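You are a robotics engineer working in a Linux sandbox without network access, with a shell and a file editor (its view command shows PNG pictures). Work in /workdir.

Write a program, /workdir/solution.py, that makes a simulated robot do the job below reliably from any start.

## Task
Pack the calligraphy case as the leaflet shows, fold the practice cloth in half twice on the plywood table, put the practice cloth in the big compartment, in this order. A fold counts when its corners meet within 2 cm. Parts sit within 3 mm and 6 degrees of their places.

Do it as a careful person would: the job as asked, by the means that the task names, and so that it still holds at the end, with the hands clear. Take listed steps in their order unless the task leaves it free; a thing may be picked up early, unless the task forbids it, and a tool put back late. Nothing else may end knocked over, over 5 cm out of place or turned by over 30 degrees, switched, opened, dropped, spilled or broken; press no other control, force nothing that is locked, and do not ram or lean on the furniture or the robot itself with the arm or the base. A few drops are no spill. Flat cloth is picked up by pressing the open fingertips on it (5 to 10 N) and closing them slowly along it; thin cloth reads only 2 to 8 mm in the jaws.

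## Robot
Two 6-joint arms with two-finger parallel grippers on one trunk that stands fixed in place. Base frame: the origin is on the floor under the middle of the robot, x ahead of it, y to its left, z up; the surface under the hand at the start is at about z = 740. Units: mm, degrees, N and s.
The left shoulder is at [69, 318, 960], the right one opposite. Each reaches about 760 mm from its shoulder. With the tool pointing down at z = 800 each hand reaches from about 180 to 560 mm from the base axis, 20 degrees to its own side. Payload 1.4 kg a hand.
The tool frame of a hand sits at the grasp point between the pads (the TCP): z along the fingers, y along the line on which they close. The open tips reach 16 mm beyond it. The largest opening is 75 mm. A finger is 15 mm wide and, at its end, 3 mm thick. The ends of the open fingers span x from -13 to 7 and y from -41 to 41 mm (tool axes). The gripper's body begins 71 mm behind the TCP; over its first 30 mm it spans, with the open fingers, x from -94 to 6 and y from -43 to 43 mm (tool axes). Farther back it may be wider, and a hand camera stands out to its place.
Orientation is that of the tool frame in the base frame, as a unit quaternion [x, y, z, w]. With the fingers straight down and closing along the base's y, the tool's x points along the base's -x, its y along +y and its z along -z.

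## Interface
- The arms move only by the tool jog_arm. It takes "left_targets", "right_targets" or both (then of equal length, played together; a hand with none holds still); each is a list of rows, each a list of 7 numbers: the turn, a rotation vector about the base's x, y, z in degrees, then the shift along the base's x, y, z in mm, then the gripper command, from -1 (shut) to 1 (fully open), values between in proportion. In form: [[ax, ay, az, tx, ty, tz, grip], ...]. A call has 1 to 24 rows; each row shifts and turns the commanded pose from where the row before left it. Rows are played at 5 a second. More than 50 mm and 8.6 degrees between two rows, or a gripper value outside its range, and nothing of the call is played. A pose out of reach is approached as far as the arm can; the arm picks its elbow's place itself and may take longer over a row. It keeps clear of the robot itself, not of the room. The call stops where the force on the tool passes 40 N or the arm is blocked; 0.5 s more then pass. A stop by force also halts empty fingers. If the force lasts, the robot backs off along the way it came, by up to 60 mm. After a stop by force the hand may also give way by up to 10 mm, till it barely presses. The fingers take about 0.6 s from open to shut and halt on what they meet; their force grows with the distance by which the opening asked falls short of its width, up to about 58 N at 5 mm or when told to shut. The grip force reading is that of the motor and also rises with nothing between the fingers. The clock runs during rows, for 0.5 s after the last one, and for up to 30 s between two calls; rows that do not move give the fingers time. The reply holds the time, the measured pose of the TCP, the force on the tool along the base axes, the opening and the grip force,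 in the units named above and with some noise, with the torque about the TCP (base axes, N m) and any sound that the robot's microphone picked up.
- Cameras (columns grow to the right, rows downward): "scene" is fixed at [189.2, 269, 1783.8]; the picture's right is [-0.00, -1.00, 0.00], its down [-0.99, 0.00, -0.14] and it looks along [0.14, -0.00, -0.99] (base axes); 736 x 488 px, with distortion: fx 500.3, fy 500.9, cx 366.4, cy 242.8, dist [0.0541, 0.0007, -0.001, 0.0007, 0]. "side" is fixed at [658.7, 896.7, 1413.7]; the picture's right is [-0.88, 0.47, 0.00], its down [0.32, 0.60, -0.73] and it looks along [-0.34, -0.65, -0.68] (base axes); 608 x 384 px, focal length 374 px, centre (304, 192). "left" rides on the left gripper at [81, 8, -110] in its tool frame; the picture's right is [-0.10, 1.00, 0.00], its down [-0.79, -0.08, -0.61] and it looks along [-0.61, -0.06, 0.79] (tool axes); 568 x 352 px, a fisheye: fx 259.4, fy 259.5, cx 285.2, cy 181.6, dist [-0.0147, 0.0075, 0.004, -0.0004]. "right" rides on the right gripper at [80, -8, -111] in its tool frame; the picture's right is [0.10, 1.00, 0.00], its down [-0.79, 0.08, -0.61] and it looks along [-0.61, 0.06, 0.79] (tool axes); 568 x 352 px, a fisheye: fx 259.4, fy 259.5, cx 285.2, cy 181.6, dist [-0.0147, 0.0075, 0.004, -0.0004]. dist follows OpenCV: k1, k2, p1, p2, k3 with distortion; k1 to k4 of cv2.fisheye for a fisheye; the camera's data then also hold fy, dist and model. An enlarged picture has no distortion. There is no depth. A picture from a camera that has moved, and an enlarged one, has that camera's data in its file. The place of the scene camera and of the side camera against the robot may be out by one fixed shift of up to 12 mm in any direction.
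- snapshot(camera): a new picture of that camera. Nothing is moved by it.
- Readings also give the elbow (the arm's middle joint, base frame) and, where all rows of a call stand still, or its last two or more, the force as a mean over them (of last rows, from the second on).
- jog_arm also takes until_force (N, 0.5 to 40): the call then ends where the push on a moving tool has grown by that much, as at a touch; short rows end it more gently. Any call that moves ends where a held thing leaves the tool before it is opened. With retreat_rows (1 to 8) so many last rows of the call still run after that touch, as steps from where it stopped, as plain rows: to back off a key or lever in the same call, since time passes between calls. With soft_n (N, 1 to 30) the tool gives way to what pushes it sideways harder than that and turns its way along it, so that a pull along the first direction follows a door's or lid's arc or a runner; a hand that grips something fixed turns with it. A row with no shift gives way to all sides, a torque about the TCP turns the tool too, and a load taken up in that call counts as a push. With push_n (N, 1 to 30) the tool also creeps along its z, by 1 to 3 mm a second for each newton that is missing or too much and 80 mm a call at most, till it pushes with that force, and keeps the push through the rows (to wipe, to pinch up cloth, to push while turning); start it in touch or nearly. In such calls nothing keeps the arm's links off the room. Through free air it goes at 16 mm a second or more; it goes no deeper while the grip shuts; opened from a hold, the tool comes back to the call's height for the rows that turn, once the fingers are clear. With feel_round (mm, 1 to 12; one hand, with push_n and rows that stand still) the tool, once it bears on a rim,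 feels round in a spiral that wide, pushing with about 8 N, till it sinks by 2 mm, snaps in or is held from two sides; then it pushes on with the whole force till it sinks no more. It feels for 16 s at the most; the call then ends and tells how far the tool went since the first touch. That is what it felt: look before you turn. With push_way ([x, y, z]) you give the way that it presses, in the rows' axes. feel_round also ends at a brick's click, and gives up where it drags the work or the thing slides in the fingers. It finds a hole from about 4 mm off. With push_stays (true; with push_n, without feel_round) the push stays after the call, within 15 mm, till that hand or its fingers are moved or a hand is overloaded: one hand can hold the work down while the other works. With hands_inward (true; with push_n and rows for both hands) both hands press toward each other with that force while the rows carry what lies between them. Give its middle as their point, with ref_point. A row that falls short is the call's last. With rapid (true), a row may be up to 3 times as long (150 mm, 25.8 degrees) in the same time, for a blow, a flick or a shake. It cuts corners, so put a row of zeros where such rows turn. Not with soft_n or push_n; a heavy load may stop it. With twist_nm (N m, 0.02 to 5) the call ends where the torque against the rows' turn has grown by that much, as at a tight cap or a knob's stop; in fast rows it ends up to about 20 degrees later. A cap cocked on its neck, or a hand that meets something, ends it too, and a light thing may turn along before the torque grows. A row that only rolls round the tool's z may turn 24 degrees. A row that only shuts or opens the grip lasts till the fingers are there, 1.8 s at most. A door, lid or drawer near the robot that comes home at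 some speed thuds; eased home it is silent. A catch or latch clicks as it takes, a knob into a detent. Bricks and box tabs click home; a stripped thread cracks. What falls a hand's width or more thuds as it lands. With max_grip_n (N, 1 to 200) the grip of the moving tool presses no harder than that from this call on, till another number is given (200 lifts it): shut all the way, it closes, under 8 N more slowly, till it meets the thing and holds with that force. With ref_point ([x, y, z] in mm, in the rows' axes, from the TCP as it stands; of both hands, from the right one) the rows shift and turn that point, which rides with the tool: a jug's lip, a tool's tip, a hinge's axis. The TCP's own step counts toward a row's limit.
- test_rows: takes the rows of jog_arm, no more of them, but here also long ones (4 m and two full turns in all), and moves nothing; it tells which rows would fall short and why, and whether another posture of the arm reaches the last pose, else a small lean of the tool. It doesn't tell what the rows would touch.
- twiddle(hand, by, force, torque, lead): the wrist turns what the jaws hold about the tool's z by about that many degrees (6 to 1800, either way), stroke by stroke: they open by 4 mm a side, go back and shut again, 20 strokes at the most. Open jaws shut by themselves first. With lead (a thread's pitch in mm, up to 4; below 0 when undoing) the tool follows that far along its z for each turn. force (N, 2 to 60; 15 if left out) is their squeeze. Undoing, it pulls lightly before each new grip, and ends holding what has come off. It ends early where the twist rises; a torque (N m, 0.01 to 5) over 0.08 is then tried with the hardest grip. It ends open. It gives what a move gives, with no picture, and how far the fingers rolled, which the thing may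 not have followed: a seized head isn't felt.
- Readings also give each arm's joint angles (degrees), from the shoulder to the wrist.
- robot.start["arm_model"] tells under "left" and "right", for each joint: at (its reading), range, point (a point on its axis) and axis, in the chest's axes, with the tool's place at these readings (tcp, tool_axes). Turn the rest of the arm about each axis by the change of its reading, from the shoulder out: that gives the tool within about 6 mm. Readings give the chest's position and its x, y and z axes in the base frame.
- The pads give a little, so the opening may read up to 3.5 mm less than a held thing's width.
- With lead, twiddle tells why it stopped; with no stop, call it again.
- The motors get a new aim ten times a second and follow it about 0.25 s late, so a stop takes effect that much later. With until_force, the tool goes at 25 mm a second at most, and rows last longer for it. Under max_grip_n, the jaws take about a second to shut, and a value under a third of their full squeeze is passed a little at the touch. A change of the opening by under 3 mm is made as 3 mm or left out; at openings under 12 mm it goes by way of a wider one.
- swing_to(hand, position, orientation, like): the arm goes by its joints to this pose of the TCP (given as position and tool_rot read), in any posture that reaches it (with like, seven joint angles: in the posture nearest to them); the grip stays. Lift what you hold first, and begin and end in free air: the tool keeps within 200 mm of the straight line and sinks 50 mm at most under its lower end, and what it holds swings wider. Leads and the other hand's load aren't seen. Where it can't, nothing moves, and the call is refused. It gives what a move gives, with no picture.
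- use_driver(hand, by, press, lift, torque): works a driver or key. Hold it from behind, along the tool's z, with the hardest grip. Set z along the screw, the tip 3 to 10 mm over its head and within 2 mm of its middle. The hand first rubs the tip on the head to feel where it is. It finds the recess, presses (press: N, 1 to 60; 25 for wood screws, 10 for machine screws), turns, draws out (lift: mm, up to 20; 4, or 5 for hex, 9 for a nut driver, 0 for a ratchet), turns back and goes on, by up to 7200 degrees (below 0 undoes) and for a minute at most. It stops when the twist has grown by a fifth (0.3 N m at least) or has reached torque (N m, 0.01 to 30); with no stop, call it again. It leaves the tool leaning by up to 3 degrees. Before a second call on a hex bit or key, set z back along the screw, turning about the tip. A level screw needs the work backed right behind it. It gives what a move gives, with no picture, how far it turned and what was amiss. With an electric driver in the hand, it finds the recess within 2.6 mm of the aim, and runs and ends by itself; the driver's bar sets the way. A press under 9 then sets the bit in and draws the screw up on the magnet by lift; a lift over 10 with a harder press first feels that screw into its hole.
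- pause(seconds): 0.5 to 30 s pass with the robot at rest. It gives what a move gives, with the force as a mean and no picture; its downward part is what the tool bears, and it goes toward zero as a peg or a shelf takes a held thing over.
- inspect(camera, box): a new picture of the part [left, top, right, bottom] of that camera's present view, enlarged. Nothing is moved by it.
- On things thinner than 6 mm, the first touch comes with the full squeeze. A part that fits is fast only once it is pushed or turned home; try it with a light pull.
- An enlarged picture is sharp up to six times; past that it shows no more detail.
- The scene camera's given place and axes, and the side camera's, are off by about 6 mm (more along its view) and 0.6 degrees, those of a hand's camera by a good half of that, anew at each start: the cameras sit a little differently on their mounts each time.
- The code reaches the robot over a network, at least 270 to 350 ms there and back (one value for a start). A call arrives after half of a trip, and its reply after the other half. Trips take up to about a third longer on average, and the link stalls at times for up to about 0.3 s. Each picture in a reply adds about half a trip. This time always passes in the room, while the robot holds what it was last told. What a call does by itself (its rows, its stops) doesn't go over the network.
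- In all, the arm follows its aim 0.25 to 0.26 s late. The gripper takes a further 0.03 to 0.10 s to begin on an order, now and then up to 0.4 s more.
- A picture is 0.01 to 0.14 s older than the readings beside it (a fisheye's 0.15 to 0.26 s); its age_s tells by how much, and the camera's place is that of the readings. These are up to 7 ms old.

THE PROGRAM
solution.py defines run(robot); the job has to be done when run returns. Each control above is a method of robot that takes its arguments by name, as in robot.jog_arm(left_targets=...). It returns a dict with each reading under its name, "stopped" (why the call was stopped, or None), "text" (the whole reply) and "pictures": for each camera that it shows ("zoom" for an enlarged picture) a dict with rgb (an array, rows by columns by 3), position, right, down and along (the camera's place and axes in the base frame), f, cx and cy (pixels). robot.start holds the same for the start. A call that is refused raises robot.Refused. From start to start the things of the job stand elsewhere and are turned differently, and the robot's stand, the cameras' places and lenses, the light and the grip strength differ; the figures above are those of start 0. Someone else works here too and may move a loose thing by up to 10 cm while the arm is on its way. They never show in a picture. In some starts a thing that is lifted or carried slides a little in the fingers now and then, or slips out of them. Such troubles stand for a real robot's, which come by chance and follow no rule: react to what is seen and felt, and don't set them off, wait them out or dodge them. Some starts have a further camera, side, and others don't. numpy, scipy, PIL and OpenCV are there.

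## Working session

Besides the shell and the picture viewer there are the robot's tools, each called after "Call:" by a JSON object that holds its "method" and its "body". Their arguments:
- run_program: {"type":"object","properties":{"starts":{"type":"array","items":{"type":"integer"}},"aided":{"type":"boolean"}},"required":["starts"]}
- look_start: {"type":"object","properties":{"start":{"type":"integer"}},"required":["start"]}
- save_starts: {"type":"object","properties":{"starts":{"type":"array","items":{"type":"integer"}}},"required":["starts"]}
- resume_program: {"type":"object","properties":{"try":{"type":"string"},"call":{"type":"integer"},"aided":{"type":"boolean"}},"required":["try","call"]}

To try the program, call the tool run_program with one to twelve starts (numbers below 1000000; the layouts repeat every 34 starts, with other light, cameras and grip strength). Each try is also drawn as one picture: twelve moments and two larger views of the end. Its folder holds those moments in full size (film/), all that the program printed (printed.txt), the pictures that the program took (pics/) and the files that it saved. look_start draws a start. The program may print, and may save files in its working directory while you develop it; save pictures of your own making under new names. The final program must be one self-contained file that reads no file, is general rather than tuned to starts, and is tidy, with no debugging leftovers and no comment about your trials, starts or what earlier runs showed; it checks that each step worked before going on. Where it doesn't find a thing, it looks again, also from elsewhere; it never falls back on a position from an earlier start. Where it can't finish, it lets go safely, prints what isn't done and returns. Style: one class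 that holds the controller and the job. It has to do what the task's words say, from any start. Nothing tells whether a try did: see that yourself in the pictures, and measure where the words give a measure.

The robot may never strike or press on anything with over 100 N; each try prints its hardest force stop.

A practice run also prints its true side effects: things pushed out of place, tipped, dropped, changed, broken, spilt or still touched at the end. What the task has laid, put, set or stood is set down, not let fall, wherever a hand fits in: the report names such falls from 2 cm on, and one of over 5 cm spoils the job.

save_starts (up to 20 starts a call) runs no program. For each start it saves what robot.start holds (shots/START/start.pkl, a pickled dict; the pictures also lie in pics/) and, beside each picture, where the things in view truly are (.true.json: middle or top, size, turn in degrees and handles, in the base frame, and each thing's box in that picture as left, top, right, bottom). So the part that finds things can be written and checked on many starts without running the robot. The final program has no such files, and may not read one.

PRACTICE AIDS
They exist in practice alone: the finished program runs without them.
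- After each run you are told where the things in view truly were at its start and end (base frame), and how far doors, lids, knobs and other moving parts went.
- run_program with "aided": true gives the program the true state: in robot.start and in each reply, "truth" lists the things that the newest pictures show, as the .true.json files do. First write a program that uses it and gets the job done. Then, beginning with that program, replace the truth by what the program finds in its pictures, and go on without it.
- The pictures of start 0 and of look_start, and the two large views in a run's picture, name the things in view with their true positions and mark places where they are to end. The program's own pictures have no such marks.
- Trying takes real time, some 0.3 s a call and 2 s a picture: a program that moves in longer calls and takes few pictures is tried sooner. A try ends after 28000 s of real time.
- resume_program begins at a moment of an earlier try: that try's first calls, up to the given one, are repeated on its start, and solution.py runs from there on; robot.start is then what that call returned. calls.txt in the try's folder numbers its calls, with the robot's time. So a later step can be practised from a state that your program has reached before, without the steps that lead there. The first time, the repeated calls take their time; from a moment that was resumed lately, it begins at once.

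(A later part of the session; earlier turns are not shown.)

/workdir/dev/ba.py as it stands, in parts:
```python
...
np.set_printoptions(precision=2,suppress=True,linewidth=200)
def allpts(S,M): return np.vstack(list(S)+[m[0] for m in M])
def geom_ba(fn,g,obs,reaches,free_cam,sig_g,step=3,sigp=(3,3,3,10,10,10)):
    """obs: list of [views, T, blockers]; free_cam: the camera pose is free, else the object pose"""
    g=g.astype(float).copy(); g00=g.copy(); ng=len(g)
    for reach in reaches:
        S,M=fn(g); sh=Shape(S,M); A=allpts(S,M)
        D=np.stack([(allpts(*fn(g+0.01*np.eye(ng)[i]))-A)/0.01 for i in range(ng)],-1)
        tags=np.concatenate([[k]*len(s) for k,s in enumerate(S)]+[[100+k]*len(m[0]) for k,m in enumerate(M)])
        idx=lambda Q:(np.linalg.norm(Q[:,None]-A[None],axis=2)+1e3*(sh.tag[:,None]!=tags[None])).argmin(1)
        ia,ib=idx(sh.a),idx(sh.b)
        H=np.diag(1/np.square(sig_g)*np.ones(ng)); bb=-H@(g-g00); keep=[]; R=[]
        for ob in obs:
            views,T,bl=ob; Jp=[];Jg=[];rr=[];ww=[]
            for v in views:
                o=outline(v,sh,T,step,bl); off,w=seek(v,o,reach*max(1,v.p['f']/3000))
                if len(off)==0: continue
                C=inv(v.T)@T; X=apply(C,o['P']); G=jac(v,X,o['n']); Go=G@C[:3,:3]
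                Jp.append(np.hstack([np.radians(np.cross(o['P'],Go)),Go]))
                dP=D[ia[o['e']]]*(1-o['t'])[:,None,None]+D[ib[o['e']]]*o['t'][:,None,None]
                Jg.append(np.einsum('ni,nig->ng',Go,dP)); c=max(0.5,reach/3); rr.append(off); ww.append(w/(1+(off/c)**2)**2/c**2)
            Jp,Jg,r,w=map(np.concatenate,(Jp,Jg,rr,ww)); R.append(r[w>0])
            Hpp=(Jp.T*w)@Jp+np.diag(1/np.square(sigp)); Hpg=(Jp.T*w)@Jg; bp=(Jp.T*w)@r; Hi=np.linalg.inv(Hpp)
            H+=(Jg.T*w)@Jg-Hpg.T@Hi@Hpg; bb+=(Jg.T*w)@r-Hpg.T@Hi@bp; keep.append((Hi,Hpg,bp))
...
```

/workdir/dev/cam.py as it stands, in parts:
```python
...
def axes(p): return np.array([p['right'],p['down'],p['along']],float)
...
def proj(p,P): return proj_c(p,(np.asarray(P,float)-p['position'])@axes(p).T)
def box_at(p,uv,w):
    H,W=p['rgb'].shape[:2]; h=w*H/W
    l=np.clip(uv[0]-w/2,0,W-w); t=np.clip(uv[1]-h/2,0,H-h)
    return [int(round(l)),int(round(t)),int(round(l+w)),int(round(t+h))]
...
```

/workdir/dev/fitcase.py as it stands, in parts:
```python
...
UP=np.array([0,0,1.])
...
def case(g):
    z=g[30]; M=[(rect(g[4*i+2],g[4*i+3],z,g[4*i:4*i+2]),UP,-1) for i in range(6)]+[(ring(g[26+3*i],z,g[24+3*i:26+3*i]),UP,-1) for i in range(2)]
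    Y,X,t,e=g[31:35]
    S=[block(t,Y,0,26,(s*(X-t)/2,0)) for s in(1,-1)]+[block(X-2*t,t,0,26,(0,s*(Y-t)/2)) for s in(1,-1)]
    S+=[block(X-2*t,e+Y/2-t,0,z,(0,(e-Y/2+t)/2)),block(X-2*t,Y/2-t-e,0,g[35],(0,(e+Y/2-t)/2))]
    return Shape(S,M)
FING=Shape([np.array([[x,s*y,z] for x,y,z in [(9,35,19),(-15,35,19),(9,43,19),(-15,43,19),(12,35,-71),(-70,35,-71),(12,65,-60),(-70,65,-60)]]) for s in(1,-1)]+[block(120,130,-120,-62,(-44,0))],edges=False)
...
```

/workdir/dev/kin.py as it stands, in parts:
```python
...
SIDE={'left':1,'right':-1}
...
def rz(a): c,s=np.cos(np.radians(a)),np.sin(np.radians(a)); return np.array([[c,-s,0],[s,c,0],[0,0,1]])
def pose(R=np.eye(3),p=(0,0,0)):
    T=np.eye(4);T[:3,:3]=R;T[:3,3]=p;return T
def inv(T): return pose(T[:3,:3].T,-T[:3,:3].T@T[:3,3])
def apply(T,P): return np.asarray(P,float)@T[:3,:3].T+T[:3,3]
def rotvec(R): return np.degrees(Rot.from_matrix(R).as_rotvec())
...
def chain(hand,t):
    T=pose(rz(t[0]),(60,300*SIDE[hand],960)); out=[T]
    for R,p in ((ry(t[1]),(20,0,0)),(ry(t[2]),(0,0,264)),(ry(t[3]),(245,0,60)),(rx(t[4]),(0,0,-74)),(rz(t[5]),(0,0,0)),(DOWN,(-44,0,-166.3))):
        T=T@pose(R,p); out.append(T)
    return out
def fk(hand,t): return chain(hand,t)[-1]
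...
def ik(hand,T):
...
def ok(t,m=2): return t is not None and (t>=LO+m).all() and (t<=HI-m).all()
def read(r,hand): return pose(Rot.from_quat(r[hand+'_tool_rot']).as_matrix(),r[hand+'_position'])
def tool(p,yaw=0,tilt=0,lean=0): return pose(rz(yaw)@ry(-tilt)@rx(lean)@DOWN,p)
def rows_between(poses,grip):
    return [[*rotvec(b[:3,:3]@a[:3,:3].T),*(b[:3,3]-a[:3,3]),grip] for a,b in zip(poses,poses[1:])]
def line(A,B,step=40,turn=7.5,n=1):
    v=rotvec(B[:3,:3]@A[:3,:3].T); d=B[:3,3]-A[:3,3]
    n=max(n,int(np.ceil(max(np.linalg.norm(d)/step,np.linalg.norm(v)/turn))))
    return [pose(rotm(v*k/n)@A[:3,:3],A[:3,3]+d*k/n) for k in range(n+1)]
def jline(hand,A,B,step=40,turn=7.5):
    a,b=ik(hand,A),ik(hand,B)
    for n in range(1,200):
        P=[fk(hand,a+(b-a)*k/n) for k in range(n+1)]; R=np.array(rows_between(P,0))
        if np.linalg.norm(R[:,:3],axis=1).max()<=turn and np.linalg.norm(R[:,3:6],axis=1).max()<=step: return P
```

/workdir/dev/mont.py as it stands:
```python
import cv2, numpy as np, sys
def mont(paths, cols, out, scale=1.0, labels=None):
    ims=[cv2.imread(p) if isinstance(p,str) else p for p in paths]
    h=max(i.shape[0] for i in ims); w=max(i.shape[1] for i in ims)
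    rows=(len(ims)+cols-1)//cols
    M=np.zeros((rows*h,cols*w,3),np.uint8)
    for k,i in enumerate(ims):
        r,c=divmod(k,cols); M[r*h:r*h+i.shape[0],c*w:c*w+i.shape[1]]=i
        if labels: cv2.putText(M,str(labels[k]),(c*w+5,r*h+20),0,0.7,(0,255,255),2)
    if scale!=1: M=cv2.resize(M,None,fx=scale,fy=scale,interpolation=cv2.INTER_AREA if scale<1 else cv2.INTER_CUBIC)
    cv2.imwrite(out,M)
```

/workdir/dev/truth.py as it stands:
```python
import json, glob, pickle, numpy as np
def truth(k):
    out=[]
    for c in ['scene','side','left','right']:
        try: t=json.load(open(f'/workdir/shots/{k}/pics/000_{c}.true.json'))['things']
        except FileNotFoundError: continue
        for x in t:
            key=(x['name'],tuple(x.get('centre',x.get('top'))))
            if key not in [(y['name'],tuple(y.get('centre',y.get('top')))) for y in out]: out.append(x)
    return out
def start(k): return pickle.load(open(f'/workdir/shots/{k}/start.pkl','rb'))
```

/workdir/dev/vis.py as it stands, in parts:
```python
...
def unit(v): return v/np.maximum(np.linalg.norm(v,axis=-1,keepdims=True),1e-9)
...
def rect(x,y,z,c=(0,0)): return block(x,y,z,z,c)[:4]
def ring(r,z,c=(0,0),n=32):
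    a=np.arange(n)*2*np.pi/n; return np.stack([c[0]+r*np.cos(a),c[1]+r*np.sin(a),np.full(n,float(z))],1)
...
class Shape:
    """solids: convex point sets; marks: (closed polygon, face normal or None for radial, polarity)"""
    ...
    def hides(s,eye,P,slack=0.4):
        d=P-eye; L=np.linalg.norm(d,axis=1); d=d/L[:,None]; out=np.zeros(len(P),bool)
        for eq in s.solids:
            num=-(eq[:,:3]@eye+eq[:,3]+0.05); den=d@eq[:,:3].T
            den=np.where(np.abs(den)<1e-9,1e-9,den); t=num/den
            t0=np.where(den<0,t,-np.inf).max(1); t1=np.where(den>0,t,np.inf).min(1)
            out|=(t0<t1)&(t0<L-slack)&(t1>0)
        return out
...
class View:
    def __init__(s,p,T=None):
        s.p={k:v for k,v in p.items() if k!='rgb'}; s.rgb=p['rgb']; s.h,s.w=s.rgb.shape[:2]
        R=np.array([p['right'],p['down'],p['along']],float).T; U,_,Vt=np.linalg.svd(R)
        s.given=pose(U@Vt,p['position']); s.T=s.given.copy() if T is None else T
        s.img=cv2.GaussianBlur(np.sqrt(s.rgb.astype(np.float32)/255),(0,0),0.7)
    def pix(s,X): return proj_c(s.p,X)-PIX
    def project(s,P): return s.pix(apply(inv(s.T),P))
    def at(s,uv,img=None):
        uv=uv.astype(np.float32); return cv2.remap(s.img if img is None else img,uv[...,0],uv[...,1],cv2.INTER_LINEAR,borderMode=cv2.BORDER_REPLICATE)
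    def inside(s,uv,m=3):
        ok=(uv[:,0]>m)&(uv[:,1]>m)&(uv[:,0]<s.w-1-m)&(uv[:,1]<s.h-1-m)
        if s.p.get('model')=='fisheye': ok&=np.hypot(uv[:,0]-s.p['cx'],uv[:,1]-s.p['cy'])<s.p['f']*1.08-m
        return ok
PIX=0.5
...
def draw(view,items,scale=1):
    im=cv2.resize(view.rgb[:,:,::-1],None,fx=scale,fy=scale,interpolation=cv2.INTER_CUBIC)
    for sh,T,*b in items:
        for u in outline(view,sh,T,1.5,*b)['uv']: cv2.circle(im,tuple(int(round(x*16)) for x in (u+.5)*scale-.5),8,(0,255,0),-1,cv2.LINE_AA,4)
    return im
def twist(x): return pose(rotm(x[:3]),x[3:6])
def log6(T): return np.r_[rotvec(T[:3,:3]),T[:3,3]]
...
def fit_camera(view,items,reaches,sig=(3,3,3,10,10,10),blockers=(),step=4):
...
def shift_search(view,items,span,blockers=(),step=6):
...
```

```bash
cd /workdir/dev; sed -i 's/np.sqrt(s.rgb.astype(np.float32)\/255)/(s.rgb.astype(np.float32)\/255)**0.75/' vis.py; cat > t2.py <<'E'
from ba import *
from fitcase import UP,FING
import fitcase
from scipy.optimize import least_squares
g=np.array([0,-9,213.3,14, 0,-39,213.3,14, 56,-73,92,18, -56,-73,92,18, -64,-136,87,54, 24,-164,22,22, 86,-138,24, 24,-117,17, 22, 375,249.3,4.5,7,4])
sh=fitcase.case(g)
V=pickle.load(open('V.pkl','rb'))
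W=[]
for s,k,v,Tc,bl,q,x in V:
    v.img=cv2.GaussianBlur((v.rgb.astype(np.float32)/255)**0.75,(0,0),0.7)
    q=fit_camera(v,[(sh,Tc)],[3,2,2,2],blockers=bl); W.append((s,k,v,Tc,bl,q,x))
pickle.dump(W,open('V2.pkl','wb'))
# pocket depths
zs=np.arange(21,-1,-0.5)
for i in range(8):
    P=rect(g[4*i+2],g[4*i+3],0,g[4*i:4*i+2]) if i<6 else ring(g[26+3*(i-6)],0,g[24+3*(i-6):26+3*(i-6)],8)
    c=P.mean(0); out=[]
    for s,k,v,Tc,bl,q,x in W:
        if q[0]<0.85: continue
        eye=apply(inv(Tc),v.T[:3,3])
        for a,b in zip(P,np.roll(P,-1,0)):
            m=(a+b)/2 if i<6 else a; n=unit(c-m); d=unit(eye-m-[0,0,22])
            if d@n<0.35 or np.linalg.norm(eye-m)>300 or d@n/d[2]*16>2*np.linalg.norm(c-m): continue
            Q=apply(Tc,m+zs[:,None]*UP); uv=v.project(Q)
            if not v.inside(uv).all() or (bl and FING.hides(apply(inv(bl[0][1]),v.T[:3,3]),apply(inv(bl[0][1]),Q)).any()): continue
            pr=v.at(uv[None])[0].sum(1); gr=np.diff(pr); out.append(22-(zs[gr.argmax()]-.25))
    print(i,len(out),np.percentile(out,[25,50,75]) if out else '')
E
python3 t2.py; cat > t3.py <<'E'
from ba import *
from scipy.optimize import least_squares
W=pickle.load(open('V2.pkl','rb'))
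def grav(h,t):
    C=chain(h,t); ax=[2,1,1,1,0,2]
    M=[(1,(0,0,132),1.2),(2,(122,0,40),0.9),(3,(10,0,-40),.45),(4,(0,0,-10),.4),(5,(0,0,-90),.75)]
    tau=np.zeros(6)
    for l,c,m in M:
        p=apply(C[l+0] ,c) if True else 0
        for j in range(l+1): tau[j]+=C[j][:3,ax[j]]@np.cross(p-C[j][:3,3],[0,0,-9.81*m])/1000
    return tau
for S in [0,27]:
  for h in ['right','left']:
    D=[]
    for s,k,v,Tc,bl,q,x in W:
        if s==S and x[0]==h and q[0]>0.86:
            Tr=read(x[2],h); t=ik(h,Tr); D.append((t,inv(Tr)@v.given,v.T,grav(h,t),ik(h,x[3])-t))
    print(S,h,len(D))
    E=np.array([log6(inv(fk(h,t)) @ T@inv(M)) for t,M,T,g,e in D]); print(' raw tool err mean',E.mean(0),'sd',E.std(0))
    E=np.array([ik(h,T@inv(M))-t for t,M,T,g,e in D]); print(' joint err mean',E.mean(0),'sd',E.std(0))
    for name,use in [('off+mount',[1,1,0,0,0]),('+base',[1,1,1,0,0]),('+flex',[1,1,1,1,0]),('+lash',[1,1,1,1,1])]:
        m=np.repeat(use,6)
        sg=np.r_[[3]*6,[.4]*3,[3]*3,[1]*3,[8]*3,[.5]*6,[.5]*6]
        def res(p,prior=True):
            p=p*m; r=[]
            for t,M,T,g,e in D:
                B=pose(p=(60,300*SIDE[h],960))
                P=B@twist(p[12:18])@inv(B)@fk(h,t+p[:6]+p[18:24]*g+p[24:30]*np.tanh(e/0.2))@M@twist(p[6:12])
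                r.append(log6(inv(P@inv(M))@T@inv(M)))
            r=np.array(r)
            return np.r_[(r/[.15,.15,.15,.5,.5,.5]).ravel(),p/sg] if prior else r
        p=least_squares(res,np.zeros(30),loss='soft_l1').x*m
        print('  ',name,'sd',res(p,False).std(0),[p[i:i+6].round(2).tolist() for i in range(0,30,6) if m[i]] if name in('+lash','+flex') else '')
E
python3 t3.py
```

```text
0 48 [4.75 4.75 5.25]
1 42 [4.25 4.75 5.25]
2 30 [5.75 6.25 6.62]
3 39 [6.25 6.75 6.75]
4 26 [9.25 9.25 9.75]
5 19 [ 9.25  9.75 10.25]
6 41 [9.25 9.25 9.75]
7 51 [ 9.75  9.75 10.25]
0 right 32
 raw tool err mean [ 0.15  2.06 -1.5   0.94 -2.43  7.38] sd [2.02 1.33 0.73 4.54 1.99 2.02]
 joint err mean [ 0.06  3.65 -3.36  2.53 -1.32  1.33] sd [0.64 0.49 1.32 1.17 0.34 0.65]
   off+mount sd [0.32 0.36 0.5  4.28 2.39 2.53] 
   +base sd [0.23 0.34 0.46 1.16 0.89 0.54] 
   +flex sd [0.22 0.22 0.46 1.13 0.79 0.5 ] [[0.27, 0.94, 0.34, 2.68, -0.83, 0.97], [-0.07, 0.04, 0.06, -0.59, -3.73, 7.23], [-0.21, -1.21, 0.03, 13.27, 2.96, -0.55], [0.0, 0.01, -0.02, 0.91, 1.31, 0.0]]
   +lash sd [0.14 0.13 0.14 0.58 0.39 0.25] [[0.05, 0.96, -0.14, 2.94, -0.87, 1.27], [-0.07, 0.14, 0.05, -0.32, -3.05, 6.63], [-0.18, -1.26, 0.0, 12.04, 3.67, -2.56], [0.0, 0.02, 0.01, 0.48, 0.79, -0.0], [-0.2, -0.1, -0.03, -0.2, -0.14, -0.35]]
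0 left 5
 raw tool err mean [-0.73 -1.43  3.81 -8.52 -4.6   0.62] sd [2.36 2.33 0.51 6.7  6.17 2.67]
 joint err mean [-2.15 -1.92  3.04 -4.42  2.24 -1.59] sd [0.32 1.51 3.13 1.83 0.42 0.5 ]
   off+mount sd [0.32 0.4  0.52 1.24 2.74 1.34] 
   +base sd [0.06 0.29 0.32 0.5  0.7  0.21] 
   +flex sd [0.1  0.21 0.31 0.45 0.59 0.3 ] [[-0.45, -0.66, -0.18, -2.97, 0.78, -3.0], [0.07, -0.2, -0.05, -0.18, 7.44, 0.43], [0.74, -1.06, -0.05, -12.62, -2.57, -6.39], [-0.0, 0.06, 0.02, 0.27, 0.76, 0.0]]
   +lash sd [0.27 0.07 0.13 0.12 0.23 0.21] [[-0.69, -0.63, -2.28, -2.16, 1.17, -2.72], [0.0, -0.09, -0.03, 0.81, 5.45, 1.4], [0.51, -0.6, -0.08, -12.58, -1.17, -7.18], [0.0, 0.06, 0.25, 0.43, 0.22, -0.0], [-0.17, 0.01, 0.07, -0.06, -0.29, -0.27]]
27 right 33
 raw tool err mean [ 0.27 -1.72 -0.67  1.35  4.26 -7.76] sd [2.41 1.5  0.81 3.4  2.24 2.35]
 joint err mean [ 1.45 -3.62  3.21 -2.56 -1.23 -0.59] sd [0.52 0.69 1.79 1.67 0.37 0.65]
   off+mount sd [0.41 0.54 0.72 2.15 2.19 2.33] 
   +base sd [0.37 0.53 0.67 1.34 1.44 0.61] 
   +flex sd [0.34 0.39 0.65 1.19 1.45 0.6 ] [[0.34, 1.13, 1.73, -3.91, -0.69, 0.24], [-0.26, 0.45, 0.11, 1.9, 0.78, -4.42], [-0.37, -1.4, 0.04, -11.02, 1.53, 6.39], [-0.0, 0.01, -0.18, 1.37, 1.5, 0.0]]
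   +lash sd [0.26 0.29 0.24 0.94 1.12 0.62] [[0.35, 0.91, 0.77, -3.43, -0.65, 0.2], [-0.32, 0.38, 0.07, 1.62, 1.68, -5.2], [-0.39, -1.23, 0.04, -12.01, 1.32, 3.55], [-0.0, 0.02, -0.08, 0.8, 0.62, -0.0], [-0.16, -0.1, -0.03, -0.23, -0.24, -0.64]]
27 left 17
 raw tool err mean [-0.96  0.86  0.35  2.26  2.29  1.05] sd [1.27 0.72 0.62 5.8  3.62 2.19]
 joint err mean [ 0.29  1.08 -1.45  2.    0.98 -0.59] sd [0.34 0.82 1.2  0.56 0.31 0.55]
   off+mount sd [0.34 0.38 0.56 1.94 2.03 2.08] 
   +base sd [0.28 0.36 0.57 1.42 1.71 2.08] 
   +flex sd [0.28 0.32 0.56 1.39 1.72 2.11] [[-0.17, -0.06, 1.66, 0.62, 0.27, -0.09], [0.12, -0.0, 0.07, -2.19, 1.48, -3.95], [0.44, -0.6, -0.02, 8.95, 0.16, -2.82], [-0.0, -0.01, -0.1, 0.42, 0.57, 0.0]]
   +lash sd [0.21 0.25 0.23 0.88 1.84 1.92] [[-0.07, -0.34, 0.51, 1.16, 0.4, -0.28], [0.08, 0.03, 0.06, -2.36, 0.82, -3.63], [0.51, -0.36, -0.01, 7.57, -0.08, -3.77], [-0.0, 0.02, -0.01, 0.33, 0.11, 0.0], [-0.2, -0.11, -0.02, -0.15, -0.14, -0.49]]
```

```bash
cd /workdir; ls -l --time-style=full-iso runs/006_start0/{solution.py,cal.pkl,film.png} runs/006_start27/{solution.py,cal.pkl,film.png} | cut -c30-; df -h /workdir | tail -1; du -sh runs; python3 -c "
import sys,pickle; sys.path.insert(0,'dev')
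from mont import *
from truth import *
ims=[]
for k in [0,1,2,3,4,5,6,7]:
  for h in ['left','right']:
    im=start(k)['pictures'][h]['rgb'][120:260,180:390,::-1]; ims.append(np.clip((im/255.)**0.6*255,0,255).astype(np.uint8))
mont(ims,4,'view/a.png',1.3)
"
```

```text
0727 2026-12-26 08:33:03.225097265 +0000 runs/006_start0/cal.pkl
7506 1970-01-01 00:00:00.000000000 +0000 runs/006_start0/film.png
2701 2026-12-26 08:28:15.453504683 +0000 runs/006_start0/solution.py
1315 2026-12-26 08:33:15.485096715 +0000 runs/006_start27/cal.pkl
9095 1970-01-01 00:00:00.000000000 +0000 runs/006_start27/film.png
2701 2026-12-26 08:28:12.241926350 +0000 runs/006_start27/solution.py
/dev/vda        252G  2.5G   79G   4% /
255M	runs
```

View /workdir/view/a.png

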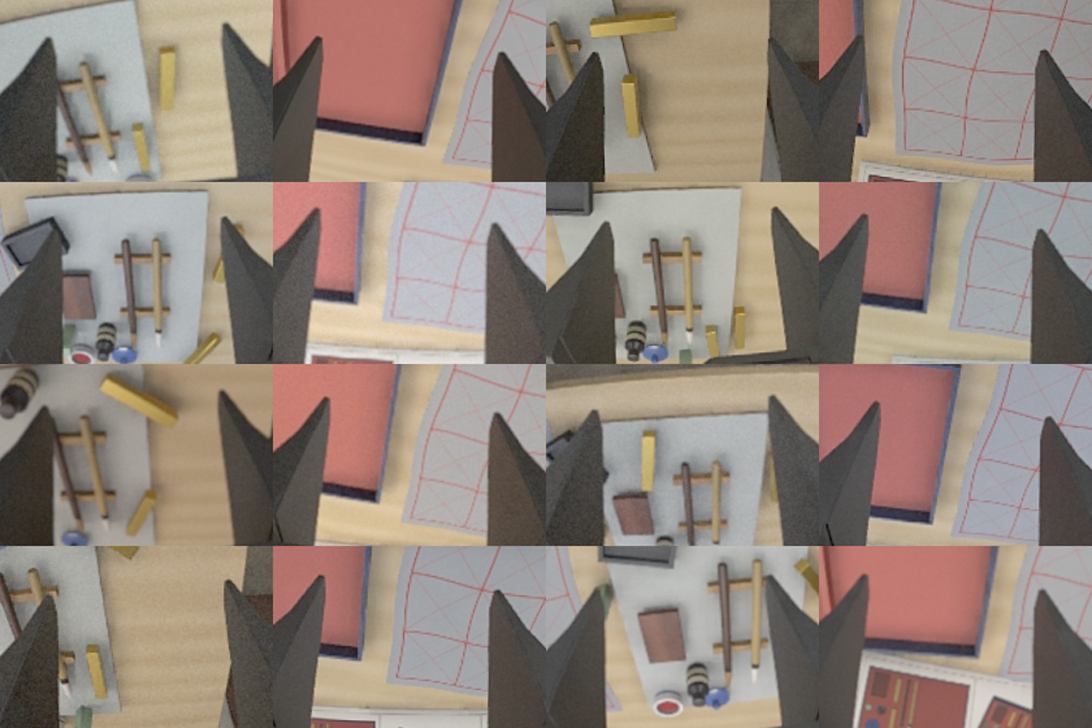

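```bash
cd /workdir
cat > solution.py <<'E'
import numpy as np, cv2, pickle, os, time, sys
sys.path.insert(0,'/workdir/dev')
from cam import *
from kin import *
def run(robot):
    s=robot.start
    T={x['name']:x for x in s['truth']}
    bc=np.array(T['big compartment']['top']); cc=bc+[0,-95,9]
    cmd={h:read(s,h) for h in SIDE}; out=[]
    def go(h,B,grip=1):
        rows=[list(map(float,x)) for x in rows_between(jline(h,cmd[h],B)+[B,B],grip)]
        for i in range(0,len(rows),24): r=robot.jog_arm(**{h+'_targets':rows[i:i+24]})
        cmd[h]=B; return r
    for h in ['right','left']:
        B=tool(bc+[-20,60*SIDE[h],90],-50*SIDE[h],15)
        for g in [1,0.3,-0.5,-1]:
            r=go(h,B,g); r=robot.pause(seconds=0.5)
            out.append((h,'gap',robot.snapshot(camera=h)['pictures'][h],r))
            out.append((h,'gapz',robot.inspect(camera=h,box=[184,116,384,300])['pictures']['zoom'],r))
        go(h,fk(h,[70*SIDE[h],10,0,-12,0,0]))
    h='left'; sp=s['pictures']['side']; scp=s['pictures']['scene']
    for yaw,tilt,lean in [(0,0,0),(-60,0,0),(90,0,0),(-30,60,0),(40,70,0),(0,10,-50),(0,10,50)]:
        B=tool([400,430,930],yaw+20,tilt,lean)
        if not ok(ik(h,B)): print('no',yaw,tilt,lean); continue
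        r=go(h,B)
        for cam,p in(('side',sp),('scene',scp)):
            out.append((cam,'grip',robot.inspect(camera=cam,box=box_at(p,proj(p,apply(B,(0,0,-70))),p['f']*0.62))['pictures']['zoom'],r))
    for x in s['truth']:
        if 'size' not in x or 'centre' not in x or max(x['size'])>220: continue
        c=np.array(x['centre'])
        if 'brush' in x['name']: c=c+[70,0,0]
        az=np.degrees(np.arctan2(c[1]-300,c[0]-60))
        for d,tilt in [(-70,0),(0,25),(70,0)]:
            for tl in (tilt,tilt+15):
                B=tool([c[0],c[1],845],az,tl); B=B@pose(rz(d)); B[:3,3]=c-(B[:3,:3]@[-.59,0,.8])*((845-c[2])/-(B[:3,:3]@[-.59,0,.8])[2])
                if ok(ik(h,B)):
                    r=go(h,B)
                    out.append((h,x['name'],robot.inspect(camera=h,box=[214,116,354,246])['pictures']['zoom'],r,x)); break
    pickle.dump(out,open('grip.pkl','wb'))
E
```

```text
(no output)
```

Call:
{"method": "run_program", "body": {"starts": [18], "aided": true}}

```text
start 18: the program ran to its end; ended at 211 s after 115 calls; force stops 0; side effects: none; picture: runs/007_start18/film.png
truly, at the start (base frame, mm): beige writing brush middle [363.0, 428.0, 764.0], turned -90.0 degrees; brass paperweight middle [262.0, 500.0, 757.0], turned -55.0 degrees; brown writing brush middle [363.0, 388.0, 764.0], turned -90.0 degrees; brass paperweight middle [420.0, 515.0, 755.0], turned 174.0 degrees; ink stone middle [229.0, 269.0, 760.0], turned -145.0 degrees; black ink bottle middle [436.0, 343.0, 782.0], turned -90.0 degrees; stone seal middle [479.0, 240.0, 768.0], turned 138.0 degrees; seal paste pot middle [496.0, 291.0, 760.0], turned -90.0 degrees; ink stone cover middle [363.0, 244.0, 755.0], turned 18.0 degrees; paste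 pot cover middle [498.0, 367.0, 763.0], turned -90.0 degrees; practice cloth middle [365.0, 70.0, 741.0], its own corners [[190.0, 214.0, 741.0], [188.0, -60.0, 741.0], [531.0, -67.0, 741.0], [533.0, 205.0, 741.0]], 100% lying open; plywood table top [548.0, 55.0, 740.0], turned 90.0 degrees; big compartment top [348.0, -195.0, 744.0], turned -90.0 degrees; calligraphy parts board middle [363.0, 375.0, 750.0], turned -90.0 degrees; calligraphy case middle [348.0, -290.0, 753.0], turned -90.0 degrees; calligraphy leaflet middle [658.0, -44.0, 873.0], turned -73.0 degrees
truly, at the end (base frame, mm): beige writing brush middle [363.0, 428.0, 764.0], turned -90.0 degrees; brass paperweight middle [262.0, 500.0, 757.0], turned -55.0 degrees; brown writing brush middle [363.0, 388.0, 764.0], turned -90.0 degrees; brass paperweight middle [420.0, 515.0, 755.0], turned 174.0 degrees; ink stone middle [229.0, 269.0, 760.0], turned -145.0 degrees; black ink bottle middle [436.0, 343.0, 782.0], turned -90.0 degrees; stone seal middle [479.0, 240.0, 768.0], turned 138.0 degrees; seal paste pot middle [496.0, 291.0, 760.0], turned -90.0 degrees; ink stone cover middle [363.0, 244.0, 755.0], turned 18.0 degrees; paste pot cover middle [498.0, 367.0, 763.0], turned -90.0 degrees; practice cloth middle [365.0, 70.0, 741.0], its own corners [[190.0, 214.0, 741.0], [188.0, -60.0, 741.0], [531.0, -67.0, 741.0], [533.0, 205.0, 741.0]], 100% lying open; plywood table top [548.0, 55.0, 740.0], turned 90.0 degrees; big compartment top [348.0, -195.0, 744.0], turned -90.0 degrees; calligraphy parts board middle [363.0, 375.0, 750.0], turned -90.0 degrees; letter rail middle [321.0, -702.0, 759.0], turned -90.0 degrees; orange letter tile middle [388.0, -681.0, 780.0], turned -90.0 degrees
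```

```bash
cd /workdir; python3 -c "
import sys,pickle; sys.path.insert(0,'dev')
from mont import *
d=pickle.load(open('runs/007_start18/grip.pkl','rb'))
G=lambda im:np.clip((im[:,:,::-1]/255.)**0.6*255,0,255).astype(np.uint8)
print([(x[3]['right_finger_gap']) for x in d[:8]])
L=[cv2.resize(G(x[2]['rgb']),(560,360)) for x in d if x[1]=='grip']; print(len(L))
mont([L[i] for i in (0,2,4,6,7,8,9,10,12)],3,'view/a.png',0.85)
mont([G(x[2]['rgb']) for x in d[:8] if x[1]=='gapz'],4,'view/b.png',0.65)
"
```

```text
[75.0, 75.0, 49.0, 49.0, 18.9, 18.9, 0.0, 0.0]
14
```

View /workdir/view/a.png

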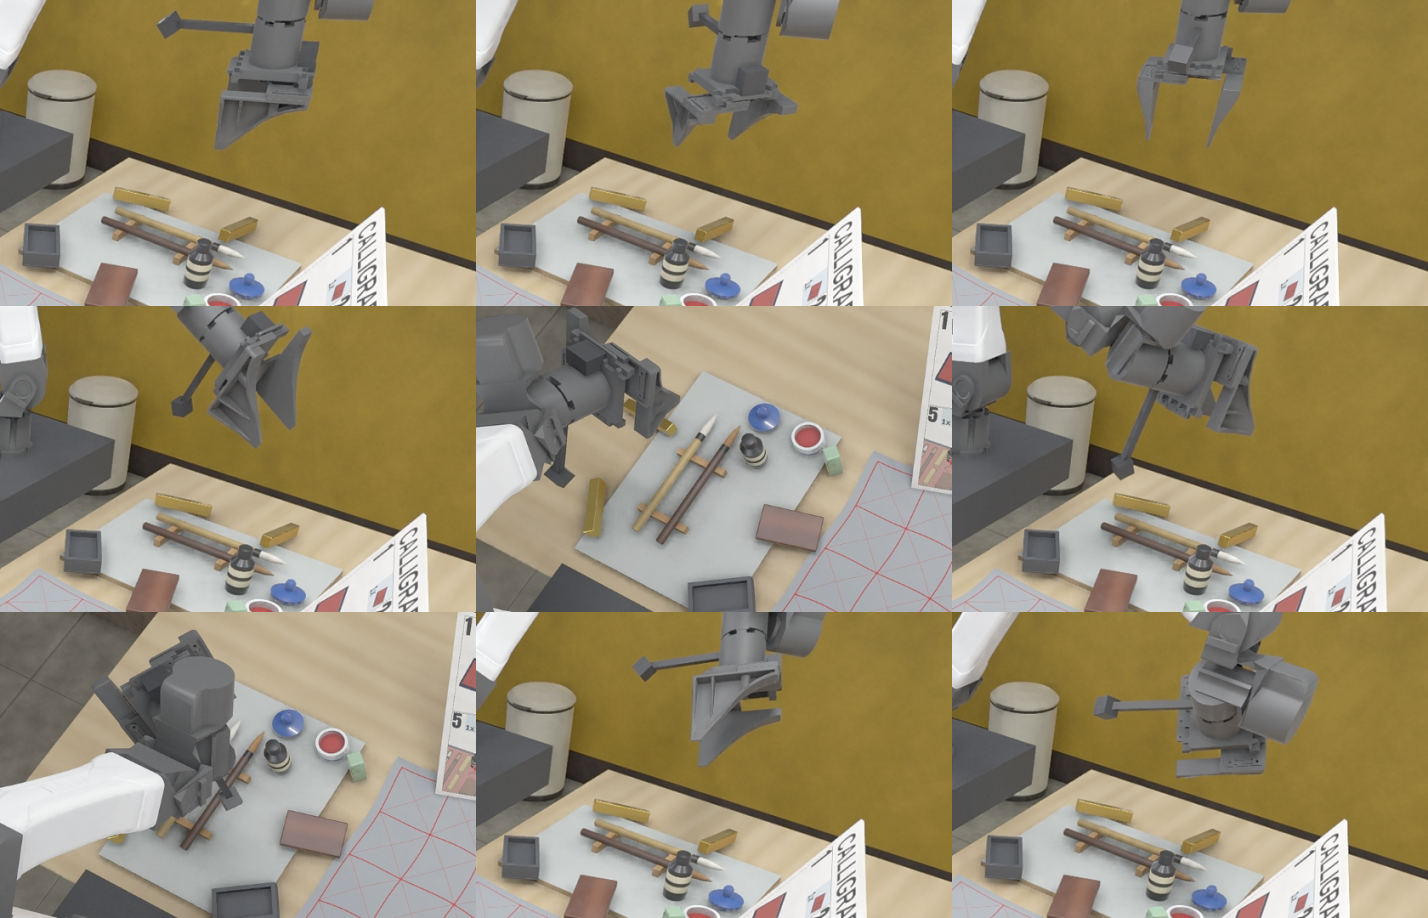

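View /workdir/view/b.png

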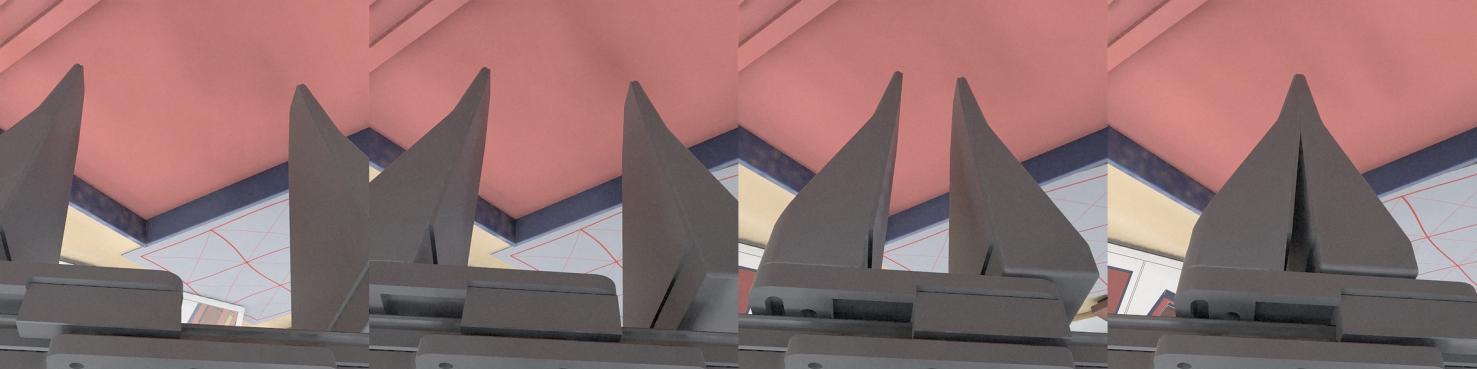

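```bash
cd /workdir; cat > dev/t4.py <<'E'
from ba import *
from mont import mont
d=pickle.load(open('../runs/007_start18/grip.pkl','rb'))
L=[x for x in d if x[1]=='grip']
def plane(x,ax,val,res=1/3.2):
    v=View(x[2]); T=read(x[3],'left')
    a=np.arange(-130,110,res); z=np.arange(-170,40,res)
    A,Z=np.meshgrid(a,z); P=np.stack([A,np.full_like(A,val),Z] if ax==1 else [np.full_like(A,val),A,Z],-1)
    im=v.at(v.project(apply(T,P)),v.rgb); im=np.clip((im[:,:,::-1]/255.)**0.5*300,0,255).astype(np.uint8)
    for t in range(-120,101,20): cv2.putText(im,str(t),(int((t+130)/res)-8,12),0,.4,(0,0,255)); cv2.line(im,(int((t+130)/res),14),(int((t+130)/res),24),(0,0,255))
    for t in range(-160,41,20): cv2.putText(im,str(t),(12,int((t+170)/res)+4),0,.4,(0,0,255)); cv2.line(im,(0,int((t+170)/res)),(10,int((t+170)/res)),(0,0,255))
    return im
for i,x in enumerate(L): print(i,unit(apply(inv(read(x[3],'left')),x[2]['position'])))
mont([plane(L[10],1,-37.5),plane(L[4],0,0)],2,'../view/a.png')
E
cd dev; python3 t4.py
```

```text
0 [-0.01 -0.93 -0.36]
1 [ 0.45 -0.37 -0.81]
2 [-0.79 -0.49 -0.37]
3 [-0.07 -0.59 -0.8 ]
4 [ 0.93 -0.01 -0.36]
5 [ 0.37  0.46 -0.81]
6 [-0.54 -0.82  0.21]
7 [-0.58 -0.55 -0.6 ]
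8 [-0.13 -0.72 -0.68]
9 [-0.56  0.01 -0.83]
10 [-0.07 -0.88  0.47]
11 [ 0.3 -0.9 -0.3]
12 [-0.06 -0.33 -0.94]
13 [ 0.32  0.43 -0.85]
```

View /workdir/view/a.png

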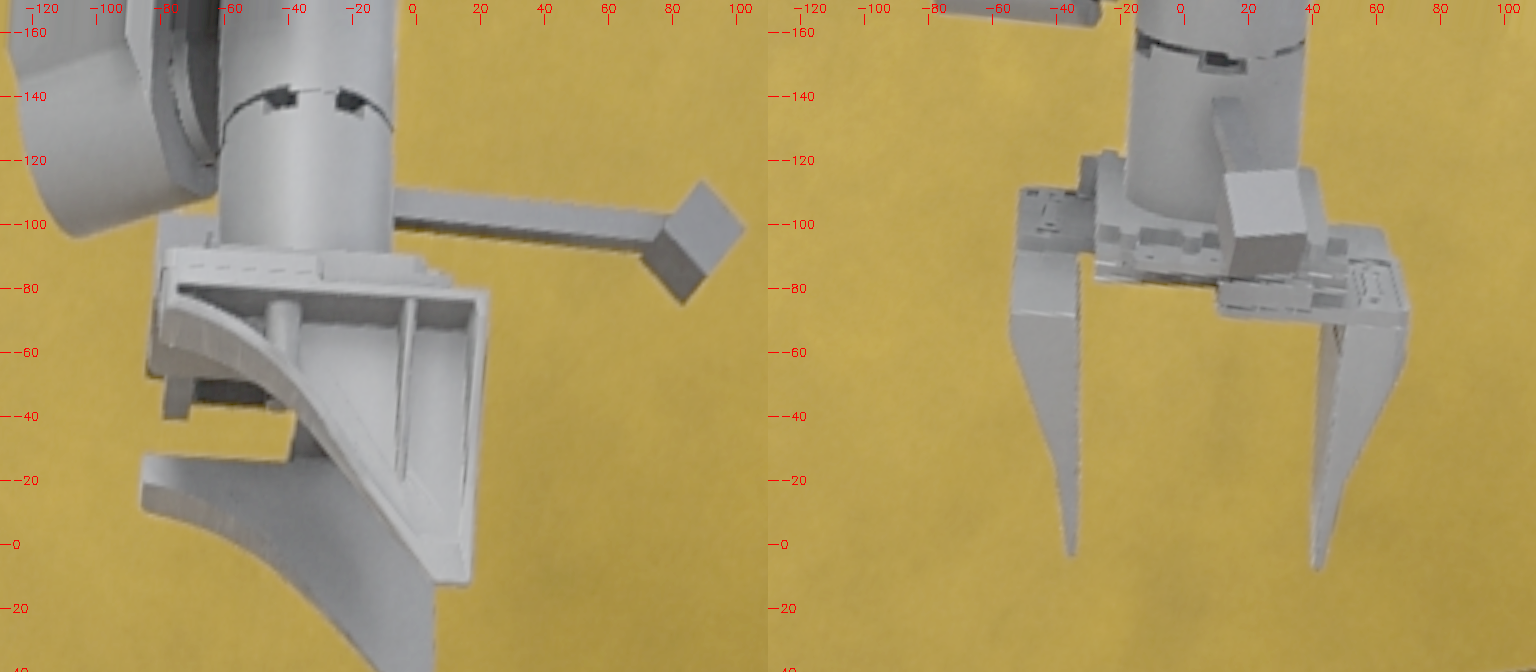

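```bash
cd /workdir/dev; python3 - <<'E'
import re
s=open('ba.py').read()
s=s.replace("""        S,M=fn(g); sh=Shape(S,M); A=allpts(S,M)
        D=np.stack([(allpts(*fn(g+0.01*np.eye(ng)[i]))-A)/0.01 for i in range(ng)],-1)
        tags=np.concatenate([[k]*len(s) for k,s in enumerate(S)]+[[100+k]*len(m[0]) for k,m in enumerate(M)])
        idx=lambda Q:(np.linalg.norm(Q[:,None]-A[None],axis=2)+1e3*(sh.tag[:,None]!=tags[None])).argmin(1)
        ia,ib=idx(sh.a),idx(sh.b)
""","""        def build(*arg):
            S,M=fn(g,*arg); sh=Shape(S,M); A=allpts(S,M)
            D=np.stack([(allpts(*fn(g+0.01*np.eye(ng)[i],*arg))-A)/0.01 for i in range(ng)],-1)
            tags=np.concatenate([[k]*len(s) for k,s in enumerate(S)]+[[100+k]*len(m[0]) for k,m in enumerate(M)])
            idx=lambda Q:(np.linalg.norm(Q[:,None]-A[None],axis=2)+1e3*(sh.tag[:,None]!=tags[None])).argmin(1)
            return sh,D,idx(sh.a),idx(sh.b)
        cache={}
""").replace("views,T,bl=ob; Jp","views,T,bl=ob[:3]; arg=tuple(ob[3:])\n            if arg not in cache: cache[arg]=build(*arg)\n            sh,D,ia,ib=cache[arg]; Jp").replace("max(1,v.p['f']/3000)","zoom(v)").replace("def allpts","zoom=lambda v:1\ndef allpts")
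open('ba.py','w').write(s)
E
cat > t5.py <<'E'
from ba import *
from mont import mont
from truth import start
d=pickle.load(open('../runs/007_start18/grip.pkl','rb'))
g0=np.array([6.5,-5,2.5, -12,6.3,-24,.5,6.5, -48,6,-55,2,21.])
def fn(g,gap):
    L=[(16,g[0],g[1],0,g[2]),g[3:8],g[8:13]]
    lev=lambda l,s:[[x,s*(gap/2+y),l[0]] for x in l[1:3] for y in l[3:5]]
    return [np.array(lev(L[i],s)+lev(L[i+1],s)) for s in(1,-1) for i in(0,1)],[]
obs=[];I=np.eye(4)
for k in range(34):
    s=start(k)
    for h in SIDE:
        v=View(s['pictures'][h]); v.given=inv(read(s,h))@v.given; v.T=v.given.copy(); obs.append([[v],I,[],75.])
for x in d[:16]:
    v=View(x[2]); v.given=inv(read(x[3],x[0]))@v.given; v.T=v.given.copy(); obs.append([[v],I,[],x[3][x[0]+'_finger_gap']])
for o in obs:
    v=o[0][0]; sh=Shape(*fn(g0,o[3])); b=shift_search(v,[(sh,I)],12*v.p['f']/260,step=2); T=v.T.copy(); v.T=v.given.copy(); v.T[:3,3]-=(T[:3,2]-v.given[:3,2])*-140
g=geom_ba(fn,g0,obs,[6,5,4,4,3,3,2,2,2,2,2],True,3.,step=2,sigp=(.05,.05,.05,2,2,2))
print(g.round(2).tolist())
for h in(0,1):
    E=np.array([np.r_[rotvec(o[0][0].T[:3,:3]@o[0][0].given[:3,:3].T),o[0][0].T[:3,3]-o[0][0].given[:3,3]] for o in obs[h:68:2]]); print(E.mean(0),E.std(0))
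    E=np.array([o[0][0].T[:3,3] for o in obs[h:68:2]]); print(E.mean(0),E.std(0))
for o in obs[68:76]: print(o[3],o[0][0].T[:3,3],rotvec(o[0][0].T[:3,:3]@o[0][0].given[:3,:3].T))
for o in obs[68:]: o[0][0].rgb=(np.clip((o[0][0].rgb/255.)**0.6*255,0,255)).astype(np.uint8)
mont([draw(o[0][0],[(Shape(*fn(g,o[3])),I)]) for o in (obs[69],obs[73])],2,'../view/a.png')
E
python3 t5.py
```

```text
inl 0.725 rms 0.459
[5.26, -5.92, 3.02, -9.33, 6.29, -26.8, 0.34, 6.4, -45.54, 6.26, -56.8, 2.52, 21.34]
[-0.05 -0.03  0.   -1.18  0.23  1.13] [0.09 0.1  0.07 2.63 2.31 2.  ]
[  79.48    8.03 -109.62] [2.49 2.04 1.95]
[ 0.01 -0.05 -0.   -0.54  0.25  1.07] [0.1  0.12 0.07 1.84 1.5  1.53]
[  79.89   -7.65 -109.15] [1.84 1.45 1.55]
75.0 [  78.03   -8.83 -111.58] [ 0.13 -0.07 -0.08]
75.0 [  77.14   -8.21 -110.49] [ 0.05 -0.15 -0.01]
49.0 [  77.94   -8.87 -111.2 ] [ 0.11  0.02 -0.07]
49.0 [  78.03   -8.88 -110.94] [ 0.12 -0.03 -0.04]
18.9 [  77.74   -8.62 -111.26] [ 0.1  -0.02 -0.06]
18.9 [  77.74   -8.72 -110.93] [ 0.09 -0.08 -0.04]
0.0 [  80.27   -9.05 -112.74] [-0.01  0.06  0.02]
0.0 [  78.62   -9.71 -111.49] [ 0.04 -0.02 -0.12]
```

View /workdir/view/a.png

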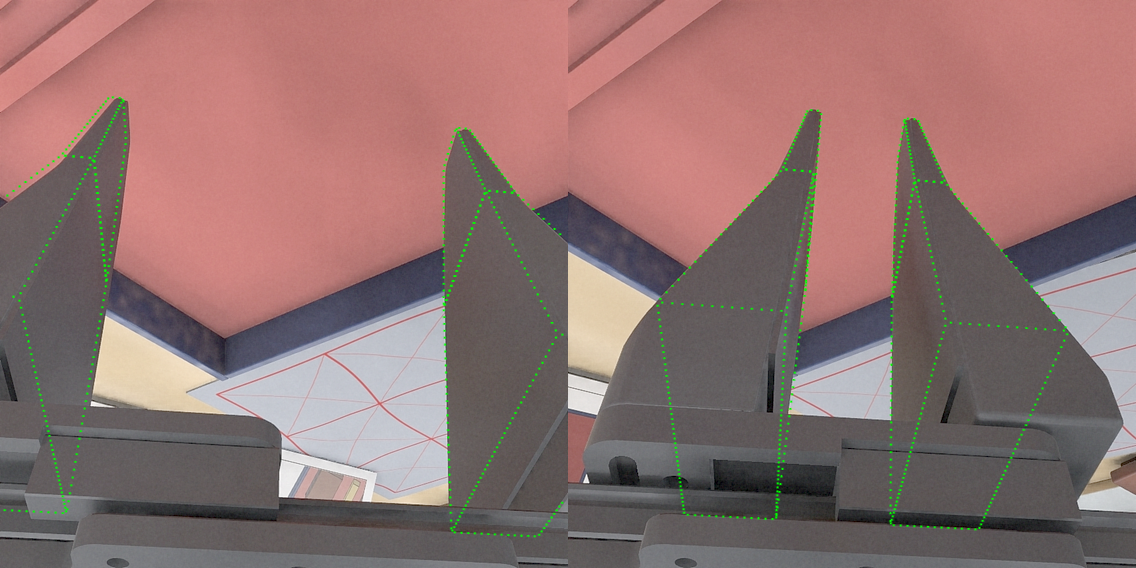

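```bash
cd /workdir
python3 -c "
import sys,pickle; sys.path.insert(0,'dev')
from mont import *
d=pickle.load(open('runs/007_start18/grip.pkl','rb'))
G=lambda im:np.clip((im[:,:,::-1]/255.)**0.7*255,0,255).astype(np.uint8)
L=[x for x in d[30:]]; print([(i,x[1]) for i,x in enumerate(L)])
mont([G(L[i][2]['rgb']) for i in (0,1,4,13,16,19,22,25,26,27,28,29) if i<len(L)],4,'view/a.png',0.62)
"
```

```text
[(0, 'beige writing brush'), (1, 'beige writing brush'), (2, 'beige writing brush'), (3, 'brass paperweight'), (4, 'brass paperweight'), (5, 'brass paperweight'), (6, 'brown writing brush'), (7, 'brown writing brush'), (8, 'brown writing brush'), (9, 'brass paperweight'), (10, 'brass paperweight'), (11, 'brass paperweight'), (12, 'ink stone'), (13, 'ink stone'), (14, 'black ink bottle'), (15, 'black ink bottle'), (16, 'black ink bottle'), (17, 'stone seal'), (18, 'stone seal'), (19, 'stone seal'), (20, 'seal paste pot'), (21, 'seal paste pot'), (22, 'seal paste pot'), (23, 'ink stone cover'), (24, 'ink stone cover'), (25, 'ink stone cover'), (26, 'paste pot cover'), (27, 'paste pot cover'), (28, 'paste pot cover')]
```

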